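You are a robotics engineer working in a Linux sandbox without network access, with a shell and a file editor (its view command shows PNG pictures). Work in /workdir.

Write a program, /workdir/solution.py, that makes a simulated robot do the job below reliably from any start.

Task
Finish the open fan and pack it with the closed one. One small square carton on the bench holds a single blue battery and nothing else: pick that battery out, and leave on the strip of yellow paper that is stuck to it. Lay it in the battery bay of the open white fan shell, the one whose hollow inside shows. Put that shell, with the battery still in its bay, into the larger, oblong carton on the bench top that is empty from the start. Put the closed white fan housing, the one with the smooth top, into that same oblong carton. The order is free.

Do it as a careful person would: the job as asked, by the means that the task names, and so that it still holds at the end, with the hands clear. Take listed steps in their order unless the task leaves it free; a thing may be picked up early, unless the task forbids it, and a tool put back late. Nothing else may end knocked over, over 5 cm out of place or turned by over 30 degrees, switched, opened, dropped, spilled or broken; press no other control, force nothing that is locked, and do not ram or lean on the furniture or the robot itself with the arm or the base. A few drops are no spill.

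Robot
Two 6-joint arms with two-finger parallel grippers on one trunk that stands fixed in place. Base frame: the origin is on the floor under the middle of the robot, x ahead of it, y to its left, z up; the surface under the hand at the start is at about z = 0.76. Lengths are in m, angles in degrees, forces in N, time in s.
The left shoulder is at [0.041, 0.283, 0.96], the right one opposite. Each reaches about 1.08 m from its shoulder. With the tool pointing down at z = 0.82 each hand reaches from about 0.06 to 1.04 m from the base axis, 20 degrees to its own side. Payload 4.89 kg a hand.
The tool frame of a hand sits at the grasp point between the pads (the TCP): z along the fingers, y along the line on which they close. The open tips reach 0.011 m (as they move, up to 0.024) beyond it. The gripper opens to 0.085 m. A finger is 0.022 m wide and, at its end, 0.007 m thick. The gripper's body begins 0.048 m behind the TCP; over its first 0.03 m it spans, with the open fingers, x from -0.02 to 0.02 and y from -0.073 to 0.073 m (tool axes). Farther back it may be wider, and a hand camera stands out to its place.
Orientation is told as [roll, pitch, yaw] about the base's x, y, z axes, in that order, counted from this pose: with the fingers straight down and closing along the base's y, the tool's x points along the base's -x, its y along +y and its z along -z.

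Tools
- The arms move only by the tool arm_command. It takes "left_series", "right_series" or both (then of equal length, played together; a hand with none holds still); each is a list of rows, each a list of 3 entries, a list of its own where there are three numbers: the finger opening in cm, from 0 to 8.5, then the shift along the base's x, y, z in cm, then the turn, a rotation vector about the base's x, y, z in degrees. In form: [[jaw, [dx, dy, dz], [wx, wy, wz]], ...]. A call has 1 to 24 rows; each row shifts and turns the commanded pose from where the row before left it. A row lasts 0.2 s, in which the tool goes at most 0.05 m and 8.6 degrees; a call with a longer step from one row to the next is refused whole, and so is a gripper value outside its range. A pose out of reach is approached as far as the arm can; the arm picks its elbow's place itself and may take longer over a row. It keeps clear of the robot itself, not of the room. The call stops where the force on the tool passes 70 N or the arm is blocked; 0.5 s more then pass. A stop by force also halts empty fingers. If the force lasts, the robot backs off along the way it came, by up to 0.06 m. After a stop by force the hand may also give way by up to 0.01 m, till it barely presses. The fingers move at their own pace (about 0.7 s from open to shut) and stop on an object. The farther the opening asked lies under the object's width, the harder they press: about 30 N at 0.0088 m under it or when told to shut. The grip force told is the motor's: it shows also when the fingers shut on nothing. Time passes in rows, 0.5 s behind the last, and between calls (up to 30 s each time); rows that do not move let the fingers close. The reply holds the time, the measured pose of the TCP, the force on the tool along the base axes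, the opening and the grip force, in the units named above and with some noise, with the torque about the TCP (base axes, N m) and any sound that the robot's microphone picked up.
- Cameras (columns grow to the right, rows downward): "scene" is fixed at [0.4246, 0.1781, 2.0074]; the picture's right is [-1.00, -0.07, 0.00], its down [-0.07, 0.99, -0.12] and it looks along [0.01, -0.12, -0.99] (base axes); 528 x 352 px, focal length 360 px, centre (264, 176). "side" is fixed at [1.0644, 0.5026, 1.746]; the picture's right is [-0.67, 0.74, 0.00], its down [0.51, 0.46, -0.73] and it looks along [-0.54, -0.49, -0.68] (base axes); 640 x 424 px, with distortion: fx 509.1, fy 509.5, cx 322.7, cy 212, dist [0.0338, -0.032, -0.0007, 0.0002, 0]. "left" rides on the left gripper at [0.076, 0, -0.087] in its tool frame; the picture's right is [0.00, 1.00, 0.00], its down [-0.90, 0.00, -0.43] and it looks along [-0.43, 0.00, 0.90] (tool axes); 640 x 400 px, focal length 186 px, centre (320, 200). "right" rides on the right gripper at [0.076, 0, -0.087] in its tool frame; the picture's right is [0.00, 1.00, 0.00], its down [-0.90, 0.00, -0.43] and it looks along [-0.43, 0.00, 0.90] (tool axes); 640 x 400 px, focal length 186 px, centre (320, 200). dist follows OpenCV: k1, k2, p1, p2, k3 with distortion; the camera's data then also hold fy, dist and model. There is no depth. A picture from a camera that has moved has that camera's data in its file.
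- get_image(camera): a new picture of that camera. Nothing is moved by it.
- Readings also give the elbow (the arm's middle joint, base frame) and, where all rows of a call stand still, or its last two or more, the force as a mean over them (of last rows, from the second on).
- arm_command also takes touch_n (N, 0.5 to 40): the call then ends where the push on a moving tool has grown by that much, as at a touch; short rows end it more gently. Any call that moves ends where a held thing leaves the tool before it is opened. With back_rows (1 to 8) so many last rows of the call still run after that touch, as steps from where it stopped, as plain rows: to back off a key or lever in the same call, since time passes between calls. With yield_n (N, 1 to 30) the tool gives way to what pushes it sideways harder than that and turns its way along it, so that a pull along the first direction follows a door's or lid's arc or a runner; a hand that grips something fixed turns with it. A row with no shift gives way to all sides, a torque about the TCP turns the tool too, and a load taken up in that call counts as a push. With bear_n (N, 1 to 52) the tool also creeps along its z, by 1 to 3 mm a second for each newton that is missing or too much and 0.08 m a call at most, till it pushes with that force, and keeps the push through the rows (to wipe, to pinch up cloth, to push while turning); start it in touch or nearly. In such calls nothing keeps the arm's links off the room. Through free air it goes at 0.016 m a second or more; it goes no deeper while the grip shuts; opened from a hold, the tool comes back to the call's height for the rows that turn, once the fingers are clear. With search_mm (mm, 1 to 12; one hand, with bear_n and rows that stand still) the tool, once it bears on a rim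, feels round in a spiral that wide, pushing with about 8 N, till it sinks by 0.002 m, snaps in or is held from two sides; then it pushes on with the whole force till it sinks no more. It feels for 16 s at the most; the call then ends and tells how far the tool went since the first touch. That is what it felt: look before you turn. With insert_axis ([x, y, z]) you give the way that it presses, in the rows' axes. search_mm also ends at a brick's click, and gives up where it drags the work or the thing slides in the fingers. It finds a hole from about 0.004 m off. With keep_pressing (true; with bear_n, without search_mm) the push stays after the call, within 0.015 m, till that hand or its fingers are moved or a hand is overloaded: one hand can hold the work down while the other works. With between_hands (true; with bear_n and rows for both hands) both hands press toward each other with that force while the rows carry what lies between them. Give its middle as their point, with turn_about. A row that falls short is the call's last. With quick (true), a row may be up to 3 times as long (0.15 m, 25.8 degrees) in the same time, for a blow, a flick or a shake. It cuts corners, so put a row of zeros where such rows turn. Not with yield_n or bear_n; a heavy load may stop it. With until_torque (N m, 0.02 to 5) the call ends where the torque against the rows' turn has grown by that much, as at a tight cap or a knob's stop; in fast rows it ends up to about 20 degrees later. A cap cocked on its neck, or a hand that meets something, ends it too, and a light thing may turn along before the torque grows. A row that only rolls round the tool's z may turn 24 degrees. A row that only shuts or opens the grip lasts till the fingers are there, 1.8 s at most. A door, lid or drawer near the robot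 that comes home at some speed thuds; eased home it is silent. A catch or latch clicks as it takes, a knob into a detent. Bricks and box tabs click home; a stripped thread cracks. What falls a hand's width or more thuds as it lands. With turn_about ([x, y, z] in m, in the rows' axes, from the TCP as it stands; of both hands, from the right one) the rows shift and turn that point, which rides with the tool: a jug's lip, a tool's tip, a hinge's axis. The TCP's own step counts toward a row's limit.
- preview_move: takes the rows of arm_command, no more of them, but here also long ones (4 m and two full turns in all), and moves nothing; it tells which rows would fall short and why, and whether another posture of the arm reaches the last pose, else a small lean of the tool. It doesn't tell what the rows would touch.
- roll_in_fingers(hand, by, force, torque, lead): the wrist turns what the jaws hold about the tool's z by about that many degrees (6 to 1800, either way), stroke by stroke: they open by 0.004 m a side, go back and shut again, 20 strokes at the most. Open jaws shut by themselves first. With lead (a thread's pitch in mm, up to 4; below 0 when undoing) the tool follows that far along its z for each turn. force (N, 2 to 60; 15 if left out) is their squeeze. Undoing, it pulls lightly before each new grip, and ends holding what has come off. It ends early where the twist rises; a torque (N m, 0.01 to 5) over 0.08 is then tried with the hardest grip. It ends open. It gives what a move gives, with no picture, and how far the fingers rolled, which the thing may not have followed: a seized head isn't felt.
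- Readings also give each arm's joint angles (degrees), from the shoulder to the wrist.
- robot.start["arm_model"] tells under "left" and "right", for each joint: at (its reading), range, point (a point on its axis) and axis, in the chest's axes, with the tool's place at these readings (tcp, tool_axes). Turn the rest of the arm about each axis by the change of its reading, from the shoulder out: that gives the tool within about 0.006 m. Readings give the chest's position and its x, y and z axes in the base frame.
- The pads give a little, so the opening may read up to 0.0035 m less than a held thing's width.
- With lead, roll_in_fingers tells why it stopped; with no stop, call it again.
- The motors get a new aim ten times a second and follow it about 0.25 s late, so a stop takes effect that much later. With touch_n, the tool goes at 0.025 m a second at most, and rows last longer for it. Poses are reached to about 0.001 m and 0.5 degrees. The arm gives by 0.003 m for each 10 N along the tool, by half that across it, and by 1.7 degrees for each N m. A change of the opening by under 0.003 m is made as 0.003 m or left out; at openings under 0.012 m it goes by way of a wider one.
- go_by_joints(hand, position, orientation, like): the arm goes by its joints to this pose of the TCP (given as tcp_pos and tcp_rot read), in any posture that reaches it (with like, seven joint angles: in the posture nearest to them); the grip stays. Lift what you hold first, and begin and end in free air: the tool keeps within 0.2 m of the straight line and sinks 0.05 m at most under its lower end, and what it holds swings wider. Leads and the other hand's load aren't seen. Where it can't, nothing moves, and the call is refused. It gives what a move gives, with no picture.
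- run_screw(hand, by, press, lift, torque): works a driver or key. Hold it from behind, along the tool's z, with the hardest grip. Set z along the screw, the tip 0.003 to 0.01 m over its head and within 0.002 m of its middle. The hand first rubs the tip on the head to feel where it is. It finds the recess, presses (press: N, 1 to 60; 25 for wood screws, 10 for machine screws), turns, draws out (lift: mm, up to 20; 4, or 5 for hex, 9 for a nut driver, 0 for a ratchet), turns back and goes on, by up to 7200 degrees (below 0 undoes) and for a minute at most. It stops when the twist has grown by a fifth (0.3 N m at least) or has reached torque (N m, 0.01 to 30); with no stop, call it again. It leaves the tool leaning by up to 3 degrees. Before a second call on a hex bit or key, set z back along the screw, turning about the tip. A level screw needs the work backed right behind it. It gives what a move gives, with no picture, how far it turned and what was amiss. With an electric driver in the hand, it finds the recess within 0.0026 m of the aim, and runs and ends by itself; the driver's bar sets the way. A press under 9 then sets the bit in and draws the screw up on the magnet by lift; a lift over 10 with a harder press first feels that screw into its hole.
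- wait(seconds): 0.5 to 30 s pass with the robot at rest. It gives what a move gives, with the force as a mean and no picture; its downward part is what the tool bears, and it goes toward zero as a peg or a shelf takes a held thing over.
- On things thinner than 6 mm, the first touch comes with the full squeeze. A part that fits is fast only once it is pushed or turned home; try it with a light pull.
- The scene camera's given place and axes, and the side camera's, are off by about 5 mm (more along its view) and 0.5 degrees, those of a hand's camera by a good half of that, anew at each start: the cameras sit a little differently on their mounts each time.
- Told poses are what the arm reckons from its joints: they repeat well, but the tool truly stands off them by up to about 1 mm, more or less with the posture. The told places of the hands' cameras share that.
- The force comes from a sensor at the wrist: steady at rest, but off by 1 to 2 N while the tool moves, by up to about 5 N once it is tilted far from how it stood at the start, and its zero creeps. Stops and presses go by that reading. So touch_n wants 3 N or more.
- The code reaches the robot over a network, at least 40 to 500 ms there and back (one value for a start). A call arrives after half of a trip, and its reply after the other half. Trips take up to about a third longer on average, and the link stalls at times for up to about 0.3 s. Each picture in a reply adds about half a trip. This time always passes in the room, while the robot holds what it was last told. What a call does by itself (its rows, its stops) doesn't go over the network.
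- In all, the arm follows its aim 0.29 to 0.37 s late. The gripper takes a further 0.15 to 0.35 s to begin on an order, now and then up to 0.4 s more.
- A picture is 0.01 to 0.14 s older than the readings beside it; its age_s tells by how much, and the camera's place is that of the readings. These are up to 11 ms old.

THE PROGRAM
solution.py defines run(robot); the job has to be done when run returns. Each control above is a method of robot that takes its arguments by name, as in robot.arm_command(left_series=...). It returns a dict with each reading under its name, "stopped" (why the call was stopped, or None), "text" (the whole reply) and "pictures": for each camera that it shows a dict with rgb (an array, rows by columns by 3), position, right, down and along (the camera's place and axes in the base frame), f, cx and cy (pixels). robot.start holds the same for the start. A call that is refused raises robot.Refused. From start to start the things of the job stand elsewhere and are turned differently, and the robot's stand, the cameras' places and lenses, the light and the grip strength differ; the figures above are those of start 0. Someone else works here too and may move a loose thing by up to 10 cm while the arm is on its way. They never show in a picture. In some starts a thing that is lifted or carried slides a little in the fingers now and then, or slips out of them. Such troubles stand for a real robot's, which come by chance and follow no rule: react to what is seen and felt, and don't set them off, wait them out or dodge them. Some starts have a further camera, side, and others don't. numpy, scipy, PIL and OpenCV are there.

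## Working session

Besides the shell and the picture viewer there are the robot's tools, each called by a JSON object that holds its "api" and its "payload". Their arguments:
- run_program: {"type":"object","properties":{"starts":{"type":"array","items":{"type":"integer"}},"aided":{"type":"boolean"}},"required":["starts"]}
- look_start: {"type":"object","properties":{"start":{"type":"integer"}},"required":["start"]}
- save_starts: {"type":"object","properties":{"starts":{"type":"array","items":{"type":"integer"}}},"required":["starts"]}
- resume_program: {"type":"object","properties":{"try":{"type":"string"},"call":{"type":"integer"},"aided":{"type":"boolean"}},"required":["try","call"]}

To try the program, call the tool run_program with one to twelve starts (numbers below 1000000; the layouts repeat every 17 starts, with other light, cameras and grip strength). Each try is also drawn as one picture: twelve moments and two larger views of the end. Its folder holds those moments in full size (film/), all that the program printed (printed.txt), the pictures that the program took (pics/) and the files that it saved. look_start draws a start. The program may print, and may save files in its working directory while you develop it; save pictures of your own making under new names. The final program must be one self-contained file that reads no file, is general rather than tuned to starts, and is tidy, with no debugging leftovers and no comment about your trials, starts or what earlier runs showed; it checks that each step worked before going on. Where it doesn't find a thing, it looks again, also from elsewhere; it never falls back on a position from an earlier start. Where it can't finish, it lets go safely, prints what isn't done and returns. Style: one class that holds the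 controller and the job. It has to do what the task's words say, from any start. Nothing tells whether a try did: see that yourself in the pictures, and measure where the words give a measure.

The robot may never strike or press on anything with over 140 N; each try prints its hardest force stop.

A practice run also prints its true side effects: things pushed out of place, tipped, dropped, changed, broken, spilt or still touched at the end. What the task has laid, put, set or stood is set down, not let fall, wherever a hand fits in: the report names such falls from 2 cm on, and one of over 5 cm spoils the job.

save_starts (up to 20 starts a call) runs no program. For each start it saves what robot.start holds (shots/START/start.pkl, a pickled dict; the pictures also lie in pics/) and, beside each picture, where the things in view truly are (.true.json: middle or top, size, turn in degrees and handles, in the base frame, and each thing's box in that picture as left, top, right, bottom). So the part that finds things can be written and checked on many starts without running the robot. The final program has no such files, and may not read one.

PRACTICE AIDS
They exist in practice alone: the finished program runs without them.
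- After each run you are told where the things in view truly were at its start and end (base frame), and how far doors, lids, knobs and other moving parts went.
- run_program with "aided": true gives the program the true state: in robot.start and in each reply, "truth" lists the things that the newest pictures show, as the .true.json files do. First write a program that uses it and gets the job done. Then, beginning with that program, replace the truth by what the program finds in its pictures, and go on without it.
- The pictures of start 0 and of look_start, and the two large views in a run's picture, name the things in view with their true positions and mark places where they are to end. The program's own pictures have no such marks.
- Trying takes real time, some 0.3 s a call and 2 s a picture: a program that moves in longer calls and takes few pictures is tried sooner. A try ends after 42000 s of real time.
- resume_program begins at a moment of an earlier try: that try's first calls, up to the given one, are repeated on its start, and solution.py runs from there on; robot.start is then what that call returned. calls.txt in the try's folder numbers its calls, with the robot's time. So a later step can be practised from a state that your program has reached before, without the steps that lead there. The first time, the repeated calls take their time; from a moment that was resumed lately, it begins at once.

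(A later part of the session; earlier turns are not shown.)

View /workdir/dev/t1.png

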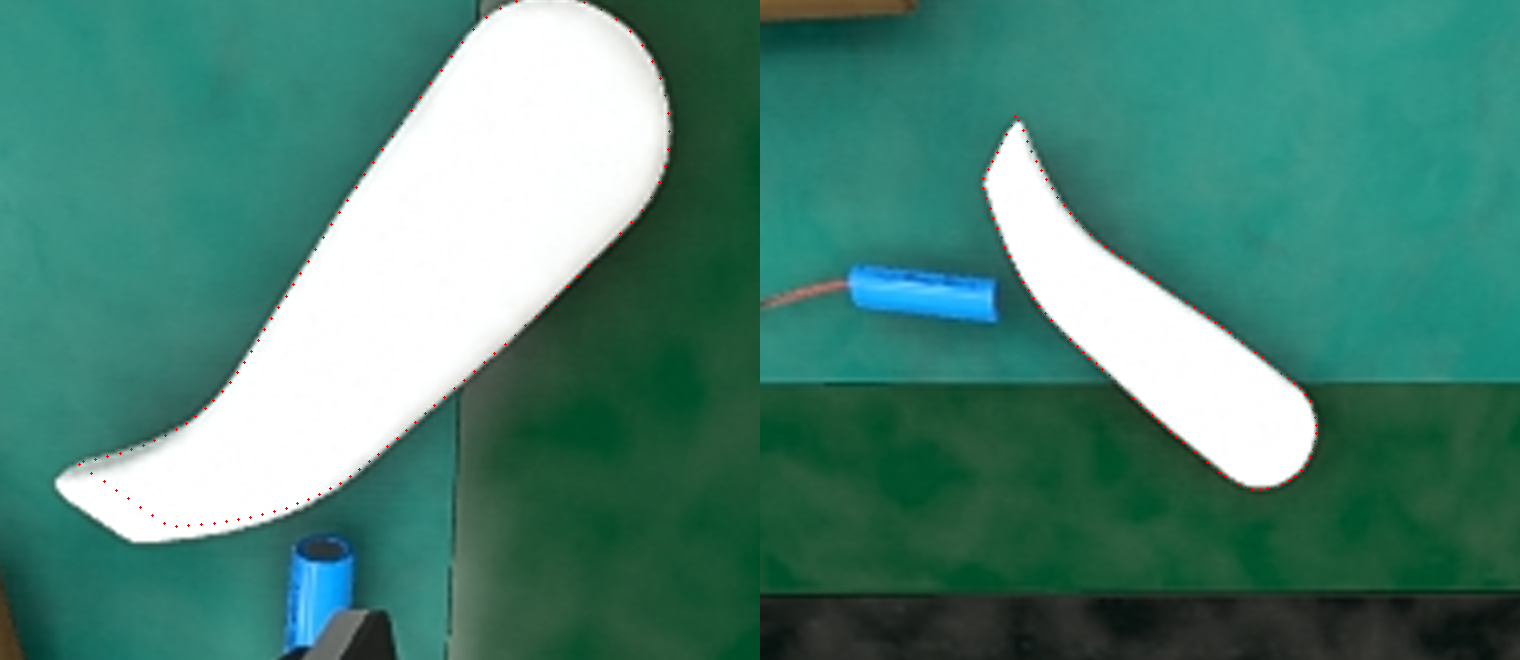

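```bash
cd /workdir && wc -l dev/part*.py dev/tail.py && cat dev/part1.py
```

```text
  406 dev/part1.py
  128 dev/part2.py
  522 dev/part3.py
   61 dev/tail.py
 1117 total
"""Lay the battery in the open fan shell, then pack the shell and the closed housing in the oblong carton.

Things are found with the hand cameras by fitting their known shapes to the pictures. Poses are 4 x 4
matrices in the base frame. Lengths are in metres and angles in radians.
"""
import functools
import itertools
from types import SimpleNamespace

import cv2
import numpy as np
from scipy.ndimage import binary_closing, gaussian_filter1d, label, map_coordinates
from scipy.optimize import least_squares
from scipy.spatial.transform import Rotation

MM = 0.001
DEG = np.pi / 180

BENCH_Z = 0.76
WORK_AREA = ((0.15, 1.10), (-0.90, 0.70))
CARD = 4 * MM                         # thickness of a carton's walls and floor
RIM_Z = BENCH_Z + 75 * MM
BATTERY_RADIUS, BATTERY_LENGTH = 9 * MM, 67 * MM

# A fan part has its origin under the middle of the battery bay, x toward its round head and z up.
FAN_X = MM * np.array([-91, -80, -70, -60, -50, -40, -30, -15, 0, 20, 40, 60, 76.6])
FAN_LEFT = MM * np.array([-8.6, 0.4, 7.2, 12.7, 16.9, 19.7, 21.3, 22.7, 24, 25.9, 27.2, 27.9, 28.2])
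FAN_RIGHT = -MM * np.array([39, 32.2, 27.4, 23.8, 21.7, 20.8, 21.1, 22.6, 24, 25.9, 27.2, 27.9, 28.2])
FAN_HUB = np.array([FAN_X[-1], 0])
FAN_TOP = (MM * np.array([-91, -55, -25, 45]), MM * np.array([13.8, 18.5, 20.7, 23.5]))


# ---------------------------------------------------------------------------------------------- geometry

def frame(position=(0, 0, 0), yaw=0.0, pitch=0.0, roll=0.0):
    pose = np.eye(4)
    pose[:3, :3] = Rotation.from_euler("xyz", [roll, pitch, yaw]).as_matrix()
    pose[:3, 3] = position
    return pose


def nudged(pose, step):
    """The pose after a shift and a small turn (six numbers), both in its own axes."""
    change = np.eye(4)
    change[:3, :3] = Rotation.from_rotvec(step[3:6]).as_matrix()
    change[:3, 3] = step[:3]
    return pose @ change


def placed(pose, points):
    return np.asarray(points) @ pose[:3, :3].T + pose[:3, 3]


def in_frame(pose, points):
    return (np.asarray(points) - pose[:3, 3]) @ pose[:3, :3]


def yaw_of(pose):
    return np.arctan2(pose[1, 0], pose[0, 0])


def tilt_of(pose):
    return np.arccos(min(pose[2, 2], 1.0))


def apart(pose, other):
    """The level distance between two poses."""
    return np.linalg.norm(pose[:2, 3] - other[:2, 3])


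def wrapped(angle):
    return (angle + np.pi) % (2 * np.pi) - np.pi


def along_polygon(corners, spacing):
    """Evenly spaced points on an anticlockwise polygon, with their outward normals."""
    corners = np.asarray(corners, float)
    sides = np.roll(corners, -1, 0) - corners
    lengths = np.linalg.norm(sides, axis=1)
    starts = np.cumsum(lengths) - lengths
    way = np.arange(spacing / 2, lengths.sum(), spacing)
    side = np.searchsorted(starts, way, "right") - 1
    tangents = sides[side] / lengths[side, None]
    return corners[side] + tangents * (way - starts[side])[:, None], tangents[:, ::-1] * [1, -1]


# ------------------------------------------------------------------------------------------------ shapes
# A shape lists edge points and normals that lead from the bright to the dark side in one picture channel.

def fan_outline():
    arc = np.linspace(-np.pi / 2, np.pi / 2, 19)[1:-1]
    head = FAN_HUB + FAN_LEFT[-1] * np.c_[np.cos(arc), np.sin(arc)]
    return along_polygon(np.vstack([np.c_[FAN_X, FAN_RIGHT], head, np.c_[FAN_X, FAN_LEFT][::-1]]), 4 * MM)


def fan_shape():
    """A fan part that lies face up: its rim and the four holes over the wheel."""
    rim, rim_normals = fan_outline()
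    hole = MM * np.array([[3.6, 9], [3.6, 12], [9, 3.6], [12, 3.6], [7.6, 13.2], [10.7, 10.7], [13.2, 7.6]])
    hole_normals = np.vstack([[1, 0], [1, 0], [0, 1], [0, 1], -hole[4:] / np.linalg.norm(hole[4], axis=0)])
    quarters = np.array([[1, 1], [1, -1], [-1, 1], [-1, -1]])
    flat = np.vstack([rim] + [FAN_HUB + hole * q for q in quarters])
    points = np.c_[flat, np.interp(flat[:, 0], *FAN_TOP)]
    normals = np.vstack([rim_normals] + [hole_normals * q for q in quarters])
    wall = np.where(np.arange(len(points)) < len(rim), points[:, 2], 0)
    fitted = flat[:, 0] > FAN_X[0] + MM           # the end of the tail differs between shell and housing
    return SimpleNamespace(channel="white", points=points[fitted], normals=normals[fitted], wall=wall[fitted],
                           sketch=(rim, rim_normals), height=20 * MM, turn=2 * np.pi, tolerance=0.8,
                           side=1, body=np.c_[rim, np.zeros(len(rim))])


def fan_back_shape():
    """A fan part that has fallen on its face: the mirrored rim, low down, round a smooth back."""
    rim, normals = (values * [1, -1] for values in fan_outline())
    return SimpleNamespace(channel="white", points=np.c_[rim, np.full(len(rim), 8 * MM)], normals=normals,
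                           wall=np.zeros(len(rim)), sketch=(rim, normals), height=8 * MM, turn=2 * np.pi,
                           tolerance=1.3, side=-1, body=np.c_[rim, np.zeros(len(rim))])


def carton_shape(length, width):
    half = np.array([length, width]) / 2
    line, out = along_polygon((half - CARD / 2) * [[-1, -1], [1, -1], [1, 1], [-1, 1]], 12 * MM)
    normals = np.vstack([out, -out])
    line = np.vstack([line, line])
    height = RIM_Z - BENCH_Z
    return SimpleNamespace(channel="red", points=np.c_[line + normals * CARD / 2, np.full(len(line), height)],
                           normals=normals, wall=np.zeros(len(line)), sketch=(line + normals * CARD, normals),
                           height=height, turn=np.pi, tolerance=1.2, half=half)


def battery_shape():
    angles = np.linspace(0, 2 * np.pi, 32, endpoint=False)
    ring = BATTERY_RADIUS * np.c_[np.cos(angles), np.sin(angles)]
    points = np.vstack([np.c_[np.full(len(ring), end * BATTERY_LENGTH / 2), ring] for end in (-1, 1)])
    return SimpleNamespace(points=points, body=points)


FAN, FAN_BACK = fan_shape(), fan_back_shape()
BATTERY = battery_shape()
CARTONS = {"oblong carton": carton_shape(0.24, 0.20), "square carton": carton_shape(0.189, 0.187)}


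# ----------------------------------------------------------------------------------------------- gripper
# A hand's pose has its origin at the TCP, z up along the wrist and x away from the hand's camera.

def tip_reach(opening):
    """How far the fingertips stand out below the TCP; they advance as the fingers close."""
    return np.sqrt(0.0575 ** 2 - (opening / 2 - 0.0055) ** 2) - 0.033


def gripper_blocks(opening):
    """The corners of convex blocks that enclose the fingers, their links and the palm."""
    side, tip = opening / 2, -tip_reach(opening)
    elbow = 0.070 + 0.24 * opening
    profiles = [(0.011, [(side, tip), (side + 0.0075, tip), (side + 0.0075, tip + 0.04), (side, tip + 0.04)]),
                (0.008, [(side + 0.0075, tip + 0.005), (side + 0.013, tip + 0.009), (side + 0.013, tip + 0.04),
                         (side + 0.0075, tip + 0.04)]),
                (0.014, [(side + 0.013, tip + 0.038), (side + 0.031, tip + 0.047), (0.067, elbow), (0.03, 0.1),
                         (side, tip + 0.04)]),
                (0.020, [(side, tip + 0.046), (side + 0.012, tip + 0.046), (0.02, 0.085), (0.006, 0.08)]),
                (0.038, [(0, 0.075), (0.03, 0.075), (0.04, 0.14), (0, 0.14)]),
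                (0.020, [(0, 0.047), (0.02, 0.047), (0.04, 0.085), (0, 0.085)])]
    return [np.array([(x, sign * y, z) for y, z in profile for x in (-depth, depth)])
            for depth, profile in profiles for sign in (-1, 1)]


# ------------------------------------------------------------------------------------------------ vision

def make_view(picture, mount, hand_pose, opening):
    """A hand camera's picture, with the channels that are searched and the pixels that the gripper hides."""
    told = np.eye(4)
    told[:3, :3] = Rotation.from_matrix(np.c_[picture["right"], picture["down"], picture["along"]]).as_matrix()
    told[:3, 3] = picture["position"]
    rgb = np.asarray(picture["rgb"], np.float32)
    red, green, blue = cv2.split(cv2.GaussianBlur(rgb, (0, 0), 0.7))
    view = SimpleNamespace(told=told, camera=nudged(told, mount), focal=picture["f"],
                           centre=np.array([picture["cx"], picture["cy"]]) - 0.5,
                           red=rgb[..., 0].copy(), white=rgb.min(2),
                           blue=(blue - np.maximum(red, green)) / (blue + 20),
                           brown=(red - blue) / (red + 20),
                           free=np.pad(np.ones(np.subtract(red.shape, 4), np.float32), 2))
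    for block in gripper_blocks(opening):
        hide(view, placed(hand_pose, block))
    return view


def hide(view, points):
    """Mark the pixels behind the convex hull of these points as hidden."""
    hull = cv2.convexHull(project(view, points).clip(-5000, 5000).astype(np.int32))
    cv2.fillConvexPoly(view.free, hull, 0)
    cv2.polylines(view.free, [hull], True, 0, 5)


def project(view, points, camera=None):
    camera = view.camera if camera is None else camera
    local = (points - camera[:3, 3]) @ camera[:3, :3]
    return view.centre + view.focal * local[..., :2] / np.maximum(local[..., 2:], MM)


def on_level(view, pixels, z):
    """Where the rays through these pixels meet the level z."""
    flat = (np.asarray(pixels, float) - view.centre) / view.focal
    rays = np.concatenate([flat, np.ones_like(flat[..., :1])], -1) @ view.camera[:3, :3].T
    return view.camera[:3, 3] + rays * (z - view.camera[2, 3]) / np.minimum(rays[..., 2:], -MM)


def sample(image, pixels):
    return map_coordinates(image, [pixels[..., 1], pixels[..., 0]], order=1, cval=0.0)


def search(view, shape, floor_z, count):
    """The best rough poses of a shape standing on floor_z, by the directions of the edges seen from above."""
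    cell = 3 * MM
    span = 1.3 * (view.camera[2, 3] - floor_z) + 0.1
    xs, ys = (np.arange(max(low, middle - span), min(high, middle + span), cell)
              for (low, high), middle in zip(WORK_AREA, view.camera[:2, 3]))
    grid = np.stack(np.broadcast_arrays(xs[:, None], ys[None, :], floor_z + shape.height), -1)
    pixels = project(view, grid)
    plan = cv2.GaussianBlur(sample(cv2.GaussianBlur(getattr(view, shape.channel), (0, 0), 0.7), pixels), (0, 0), 0.8)
    seen = cv2.erode((sample(view.free, pixels) > 0.5).astype(np.uint8), np.ones((3, 3), np.uint8))
    slope = np.array(np.gradient(plan))
    slope *= seen / np.sqrt((slope ** 2).sum(0) + 4.0 ** 2)

    points, normals = shape.sketch
    radius = int(np.linalg.norm(points, axis=1).max() / cell) + 1
    best, best_yaw = np.zeros(plan.shape, np.float32), np.zeros(plan.shape)
    for yaw in np.arange(0, shape.turn, 3 * DEG):
        turn = frame(yaw=yaw)[:2, :2]
        cells = np.rint(points @ turn.T / cell).astype(int) + radius
        score = 0
        for axis in (0, 1):
            kernel = np.zeros((2 * radius + 1,) * 2, np.float32)
            np.add.at(kernel, tuple(cells.T), -(normals @ turn.T)[:, axis] / len(points))
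            score = score + cv2.filter2D(slope[axis], -1, kernel, borderType=cv2.BORDER_CONSTANT)
        best_yaw[score > best] = yaw
        best = np.maximum(best, score)
    peaks = np.argwhere((best == cv2.dilate(best, np.ones((9, 9), np.uint8))) & (best > 0.3))
    peaks = sorted(peaks, key=lambda peak: -best[tuple(peak)])[:count]
    return [frame((xs[i], ys[j], floor_z), best_yaw[i, j]) for i, j in peaks]


def trace_edges(view, shape, pose, reach):
    """Picture edges within reach (pixels) of a shape's edge points: which points, where, and the normals."""
    points = placed(pose, shape.points)
    normals = shape.normals @ pose[:3, :2].T
    pixels = project(view, points)
    across = project(view, points + MM * np.cross(pose[:3, 2], normals)) - pixels
    out = across[:, ::-1] * [1, -1] / np.linalg.norm(across, axis=1, keepdims=True)
    out *= np.sign(((project(view, points + MM * normals) - pixels) * out).sum(1))[:, None]
    wall_shown = ((project(view, points - shape.wall[:, None] * pose[:3, 2]) - pixels) * out).sum(1)
    usable = (wall_shown < 0.7) & (sample(view.free, pixels + 2 * out) > 0.5) & (sample(view.free, pixels) > 0.5)

    offsets = np.arange(-reach - 1, reach + 1.01, 0.25)
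    profiles = sample(getattr(view, shape.channel), pixels[:, None] + offsets[:, None] * out[:, None])
    fall = -4 * gaussian_filter1d(profiles, 2.5, axis=1, order=1, mode="nearest")
    peak = (fall > np.roll(fall, 1, 1)) & (fall >= np.roll(fall, -1, 1)) & (np.abs(offsets) <= reach)
    pick = np.argmax(peak * fall * np.exp(-0.5 * (offsets / reach) ** 2), 1).clip(1, len(offsets) - 2)
    rows = np.arange(len(pick))
    before, at, after = (fall[rows, pick + k] for k in (-1, 0, 1))
    found = usable & peak[rows, pick] & (at > 5)
    shift = offsets[pick] + 0.125 * (after - before) / np.maximum(2 * at - before - after, 1e-6)
    return SimpleNamespace(points=shape.points[found], pixels=(pixels + shift[:, None] * out)[found],
                           out=out[found], usable=int(usable.sum()))


def edge_errors(view, edges, pose, camera=None):
    return ((edges.pixels - project(view, placed(pose, edges.points), camera)) * edges.out).sum(1)


def solve(errors, spread, scale=0.5):
    """The parameters that explain the errors best, each held near zero by its expected spread."""
    fit = least_squares(lambda x: np.r_[errors(x * spread), 0.3 * x], np.zeros(len(spread)),
                        loss="cauchy", f_scale=scale, max_nfev=30)
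    return fit.x * spread


ON_SURFACE = np.array([0.05, 0.05, 0, 0, 0, 0.5])       # spreads of a shift and turn in a thing's own axes
UPRIGHT = np.array([0.05, 0.05, 0.001, 0, 0, 0.5])
ANY_WAY = np.array([0.05, 0.05, 0.02, 0.15, 0.3, 0.5])
IN_FINGERS = np.array([0.02, 0.001, 0.002, 0, 0.1, 0.03])
BLUR = 1.0                                              # pixels by which bright things may look too large


def refine(view, shape, pose, freedom=UPRIGHT, reaches=(6, 4, 2, 2)):
    """Fit a shape to the picture. Gives the pose, the share of its edges that match and the share in view."""
    for reach in reaches:
        edges = trace_edges(view, shape, pose, reach)
        if len(edges.points) < 12:
            return SimpleNamespace(pose=pose, match=0.0, shown=0.0)
        step = solve(lambda x: edge_errors(view, edges, nudged(pose, x)) - x[6], np.r_[freedom, BLUR], reach / 4)
        pose = nudged(pose, step)
    close = np.abs(edge_errors(view, edges, pose) - step[6]) < shape.tolerance
    shown = sample(view.free, project(view, placed(pose, shape.points))).mean()
    return SimpleNamespace(pose=pose, match=close.sum() / edges.usable, shown=shown)


def values_on(view, channel, pose, xs, ys, z):
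    """A channel's values on a grid of points of a thing, as far as they are in view."""
    pixels = project(view, placed(pose, [(x, y, z) for x in xs for y in ys]))
    return sample(getattr(view, channel), pixels)[sample(view.free, pixels) > 0.5]


def hollow_shade(view, pose):
    """A fan part's brightness behind its head relative to the head: near 1 on a smooth top, low in a hollow."""
    across, top = MM * np.arange(-6, 16, 3), FAN_TOP[1][-1]
    behind = values_on(view, "white", pose, MM * np.arange(24, 37, 3), across, top)
    head = values_on(view, "white", pose, MM * np.arange(48, 58, 3), across, top)
    return np.median(behind) / max(np.median(head), 1) if len(behind) and len(head) else np.nan


def card_share(view, pose, half):
    """The share of a carton's opening through which brown card shows."""
    xs, ys = (np.linspace(-0.85 * size, 0.85 * size, 15) for size in half)
    brown = values_on(view, "brown", pose, xs, ys, RIM_Z - BENCH_Z)
    return np.mean(brown > 0.15) if len(brown) else 0.0


def blue_patches(view):
    """The pixels of each connected blue patch."""
    labels = label(view.blue > 0.18, np.ones((3, 3)))[0]
    large = np.flatnonzero(np.bincount(labels.ravel()) > 15)[1:]
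    return [np.argwhere(labels == number)[:, ::-1].astype(float) for number in large]


def fit_battery(view, pixels, pose, freedom):
    """Fit the battery's silhouette to blue pixels. Gives the pose and the remaining error in pixels."""
    angles = np.linspace(0, 2 * np.pi, 32, endpoint=False)
    directions = np.array([np.cos(angles), np.sin(angles)])
    extents = (pixels @ directions).max(0)

    def errors(x):
        return extents - (project(view, placed(nudged(pose, x), BATTERY.points)) @ directions).max(0) - x[6]

    step = solve(errors, np.r_[freedom, BLUR / 2], 2.0)
    return SimpleNamespace(pose=nudged(pose, step), error=np.sqrt(np.mean(errors(step) ** 2)))


def lying_batteries(view, axis_z):
    """Poses of the batteries that lie in view; axis_z gives the height of a battery's axis at a place.

    The paper strip can cut a battery's blue in two, so pairs of patches are tried as well.
    """
    patches = blue_patches(view)
    found, used = [], set()
    for group in itertools.chain(*(itertools.combinations(range(len(patches)), n) for n in (1, 2))):
        if used.intersection(group):
            continue
        pixels = np.vstack([patches[k] for k in group])
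        z = axis_z(on_level(view, pixels.mean(0), BENCH_Z + BATTERY_RADIUS))
        flat = on_level(view, pixels, z)[:, :2]
        middle, sides, angle = cv2.minAreaRect((flat / MM).astype(np.float32))
        if 58 < max(sides) < 95 and 13 < min(sides) < 36:
            yaw = angle * DEG + (np.pi / 2 if sides[1] > sides[0] else 0)
            fit = fit_battery(view, pixels, frame((*np.multiply(middle, MM), z), yaw), ON_SURFACE)
            if fit.error < 2.0:
                found.append(fit.pose)
                used.update(group)
    return found


def held_battery(view, expected):
    """The pose of the battery between the fingers, from the picture rows of its ends; None if they don't show."""
    column, row = np.rint(project(view, expected[:3, 3])).astype(int)
    blue = view.blue[:, column - 5:column + 6].mean(1)
    runs = label(binary_closing(blue > max(0.1, 0.35 * np.median(blue[row - 20:row + 20])), np.ones(12)))[0]
    if not runs[row]:
        return None
    ends = np.flatnonzero(runs == runs[row])[[0, -1]]

    def errors(x):
        rows = project(view, placed(nudged(expected, x), BATTERY.points))[:, 1]
        return ends - [rows.min(), rows.max()]

    step = solve(errors, np.array([0.02, 0, 0, 0, 0.1, 0]), 5.0)
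    return nudged(expected, step) if abs(step[4]) < 25 * DEG else None


def held_fan(view, shape, expected):
    """The pose of a fan part between the fingers, also after it has slid, or None if it doesn't show there."""
    for slide, pitch in itertools.product(MM * np.array([0, -12, 12, -24, 24]), DEG * np.array([0, -12, 12])):
        fit = refine(view, shape, expected @ frame((slide, 0, 0), pitch=pitch), IN_FINGERS, (12, 8, 5, 3, 2))
        if fit.match > MATCH:
            return fit.pose
    return None


def calibrate(views, pose):
    """The offset of a camera on its mount, from pictures of one fan part taken with the hand turned."""
    mount = np.zeros(6)
    spread = np.r_[[4 * MM] * 3, [0.3 * DEG] * 3, ON_SURFACE, BLUR]
    for view in views:
        view.camera = view.told
    guesses = [refine(view, FAN, pose, ANY_WAY * [1, 1, 1, 0, 0, 1], (10, 8, 6, 4, 2)).pose for view in views]
    for _ in range(3):
        edges = [trace_edges(view, FAN, guess, 2) for view, guess in zip(views, guesses)]

        def errors(x):
            return np.concatenate([edge_errors(view, found, nudged(pose, x[6:12]), nudged(view.told, x[:6])) - x[12]
                                   for view, found in zip(views, edges)])

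        step = solve(errors, spread, 0.5 if mount.any() else 5)
        mount, guesses = step[:6], [nudged(pose, step[6:12])] * len(views)
        for view in views:
            view.camera = nudged(view.told, mount)
    match = (np.abs(errors(step)) < 0.8).sum() / max(1, sum(found.usable for found in edges))
    return mount, guesses[0], match
```

```bash
cd /workdir && cat dev/part2.py
```

```text
# --------------------------------------------------------------------------------------------- clearance
# An obstacle is a function that gives the signed distance of points from a thing.

def fan_distance_map():
    corners = fan_outline()[0].astype(np.float32)
    steps = np.arange(-0.16, 0.16, 2 * MM)
    return np.array([[-cv2.pointPolygonTest(corners, (x, y), True) for x in steps] for y in steps])


FAN_DISTANCE = fan_distance_map()


def fan_obstacle(shape, pose):
    def distance(points):
        local = in_frame(pose, points)
        cells = (local[..., :2] * [1, shape.side] + 0.16) / (2 * MM)
        beside = map_coordinates(FAN_DISTANCE, [cells[..., 1], cells[..., 0]], order=1, mode="nearest")
        return np.maximum(beside, local[..., 2] - FAN_TOP[1][-1])
    return distance


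def beyond_walls(name, pose, points):
    """The signed distance of points from the outer faces of a carton's walls, negative within them."""
    excess = np.abs(in_frame(pose, points)[..., :2]) - CARTONS[name].half
    return np.linalg.norm(excess.clip(0), axis=-1) + excess.max(-1).clip(None, 0)


def carton_obstacle(name, pose, from_inside):
    def distance(points):
        beyond = beyond_walls(name, pose, points)
        return np.maximum(-beyond - CARD if from_inside else beyond, points[..., 2] - RIM_Z)
    return distance


@functools.lru_cache
def gripper_points(opening):
    """Points on the edges of the gripper's lower part and on the underside of its camera."""
    points = [np.array([(x, y, 0.072) for x in (-0.1, -0.08, -0.06, -0.04) for y in (-0.025, 0, 0.025)])]
    for block in gripper_blocks(opening)[:8]:
        profile = block[::2, 1:]
        for start, end in zip(profile, np.roll(profile, -1, 0)):
            line = np.linspace(start, end, int(np.linalg.norm(end - start) / (5 * MM)) + 1, endpoint=False)
            points += [np.c_[np.full(len(line), x), line] for x in (block[0, 0], 0, block[1, 0])]
    return np.vstack(points)


def clearance(poses, points, obstacles):
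    """For each pose, the least distance of the points that it carries from the obstacles."""
    poses = np.asarray(poses)
    moved = points @ poses[:, :3, :3].transpose(0, 2, 1) + poses[:, None, :3, 3]
    return np.min([np.ones(len(poses))] + [obstacle(moved).min(1) for obstacle in obstacles], 0)


def poses_around(pose, shifts, turns):
    return np.array([pose @ frame((x, y, 0), yaw) for x in shifts for y in shifts for yaw in turns])


def roomiest_near(guesses, points, obstacles):
    """The pose close to one of the guesses that keeps the points farthest from the obstacles."""
    for step in (3.0, 1.0):
        spread = step * np.arange(-2, 3)
        poses = np.vstack([poses_around(guess, spread * MM, 0.8 * spread * DEG) for guess in guesses])
        guesses = [poses[np.argmax(clearance(poses, points, obstacles))]]
    return guesses[0]


# ------------------------------------------------------------------------------------------ arms and grips

SIDES = {"right": -1, "left": 1}
MAX_STRETCH, MAX_TWIST = 0.81, 165 * DEG
FULLY_OPEN = 85 * MM
SQUEEZE = 8 * MM                      # the jaws are told to close this much under a held thing's width
LEEWAY = 5 * MM                       # and open this much over it to let go


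def arm_posture(hand, pose):
    """How far the arm stretches for a pose of the hand, and by how much its wrist is twisted there."""
    x, y, z = placed(pose, (0, 0, 0.242)) - (0.06, 0.42 * SIDES[hand], 0.96)
    radius = max(np.hypot(x, y), 0.13)
    untwisted = np.arctan2(y, x) + SIDES[hand] * np.arcsin(0.127 / radius)
    return np.hypot(np.sqrt(radius ** 2 - 0.127 ** 2) - 0.1, z), wrapped(yaw_of(pose) - untwisted), untwisted


def reaches(hand, pose):
    stretch, twist, _ = arm_posture(hand, pose)
    return stretch <= MAX_STRETCH and abs(twist) <= MAX_TWIST


def drawn_in(hand, pose):
    """The pose, shifted toward the shoulder and turned back as far as the arm needs it."""
    while arm_posture(hand, pose)[0] > MAX_STRETCH:
        toward = np.array([0.06, 0.42 * SIDES[hand]]) - pose[:2, 3]
        pose = frame((*5 * MM * toward / np.linalg.norm(toward), 0)) @ pose
    twist = arm_posture(hand, pose)[1]
    return pose @ frame(yaw=np.clip(twist, -MAX_TWIST, MAX_TWIST) - twist)


def fan_grips(shape):
    """Ways to take a fan part across its width: the hand's pose on the part, and how much less it is liked."""
    grips = []
    height = 6 * MM if shape is FAN else 2 * MM       # of the fingertips; a part is widest at its face
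    for x, yaw, pitch, roll, play in itertools.product(MM * np.arange(-20, 51, 10), (0, np.pi),
                                                       DEG * np.arange(-24, 25, 12), DEG * np.array([0, -7, 7]),
                                                       MM * np.array([20, 14, 9])):
        under_pads = x + MM * np.array([-11, 0, 11])
        left, right = np.interp(under_pads, FAN_X, FAN_LEFT).max(), np.interp(under_pads, FAN_X, FAN_RIGHT).min()
        tips = frame((x, shape.side * (left + right) / 2, height + MM * (7 * abs(pitch) + 20 * abs(roll))),
                     yaw, pitch, roll)
        cost = 0.05 * abs(x - 10 * MM) + 0.15 * (20 * MM - play) + MM * (6 * abs(pitch) + 55 * abs(roll))
        grips.append(SimpleNamespace(pose=tips @ frame((0, 0, tip_reach(left - right))), width=left - right,
                                     opening=left - right + play, cost=cost))
    return grips


def battery_grips():
    """Ways to take the battery across its middle, with the fingertips just under its axis."""
    width = 2 * BATTERY_RADIUS
    return [SimpleNamespace(pose=frame(yaw=yaw, roll=roll) @ frame((0, 0, tip_reach(width) - 5 * MM)), width=width,
                            opening=width + play, cost=0.3 * (10 * MM - play) + 15 * MM * abs(roll))
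            for yaw in (0, np.pi) for roll in DEG * np.arange(-10, 11, 5) for play in MM * np.array([10, 7])]


FAN.grips, FAN_BACK.grips, BATTERY.grips = fan_grips(FAN), fan_grips(FAN_BACK), battery_grips()

# Two fan parts and the fingers round them have most room head to tail, slanting across the oblong carton.
SLOTS = [frame((0, 0, CARD), turn) @ frame((-39 * MM, -10 * MM, 0), 120 * DEG) for turn in (0, np.pi)]
```

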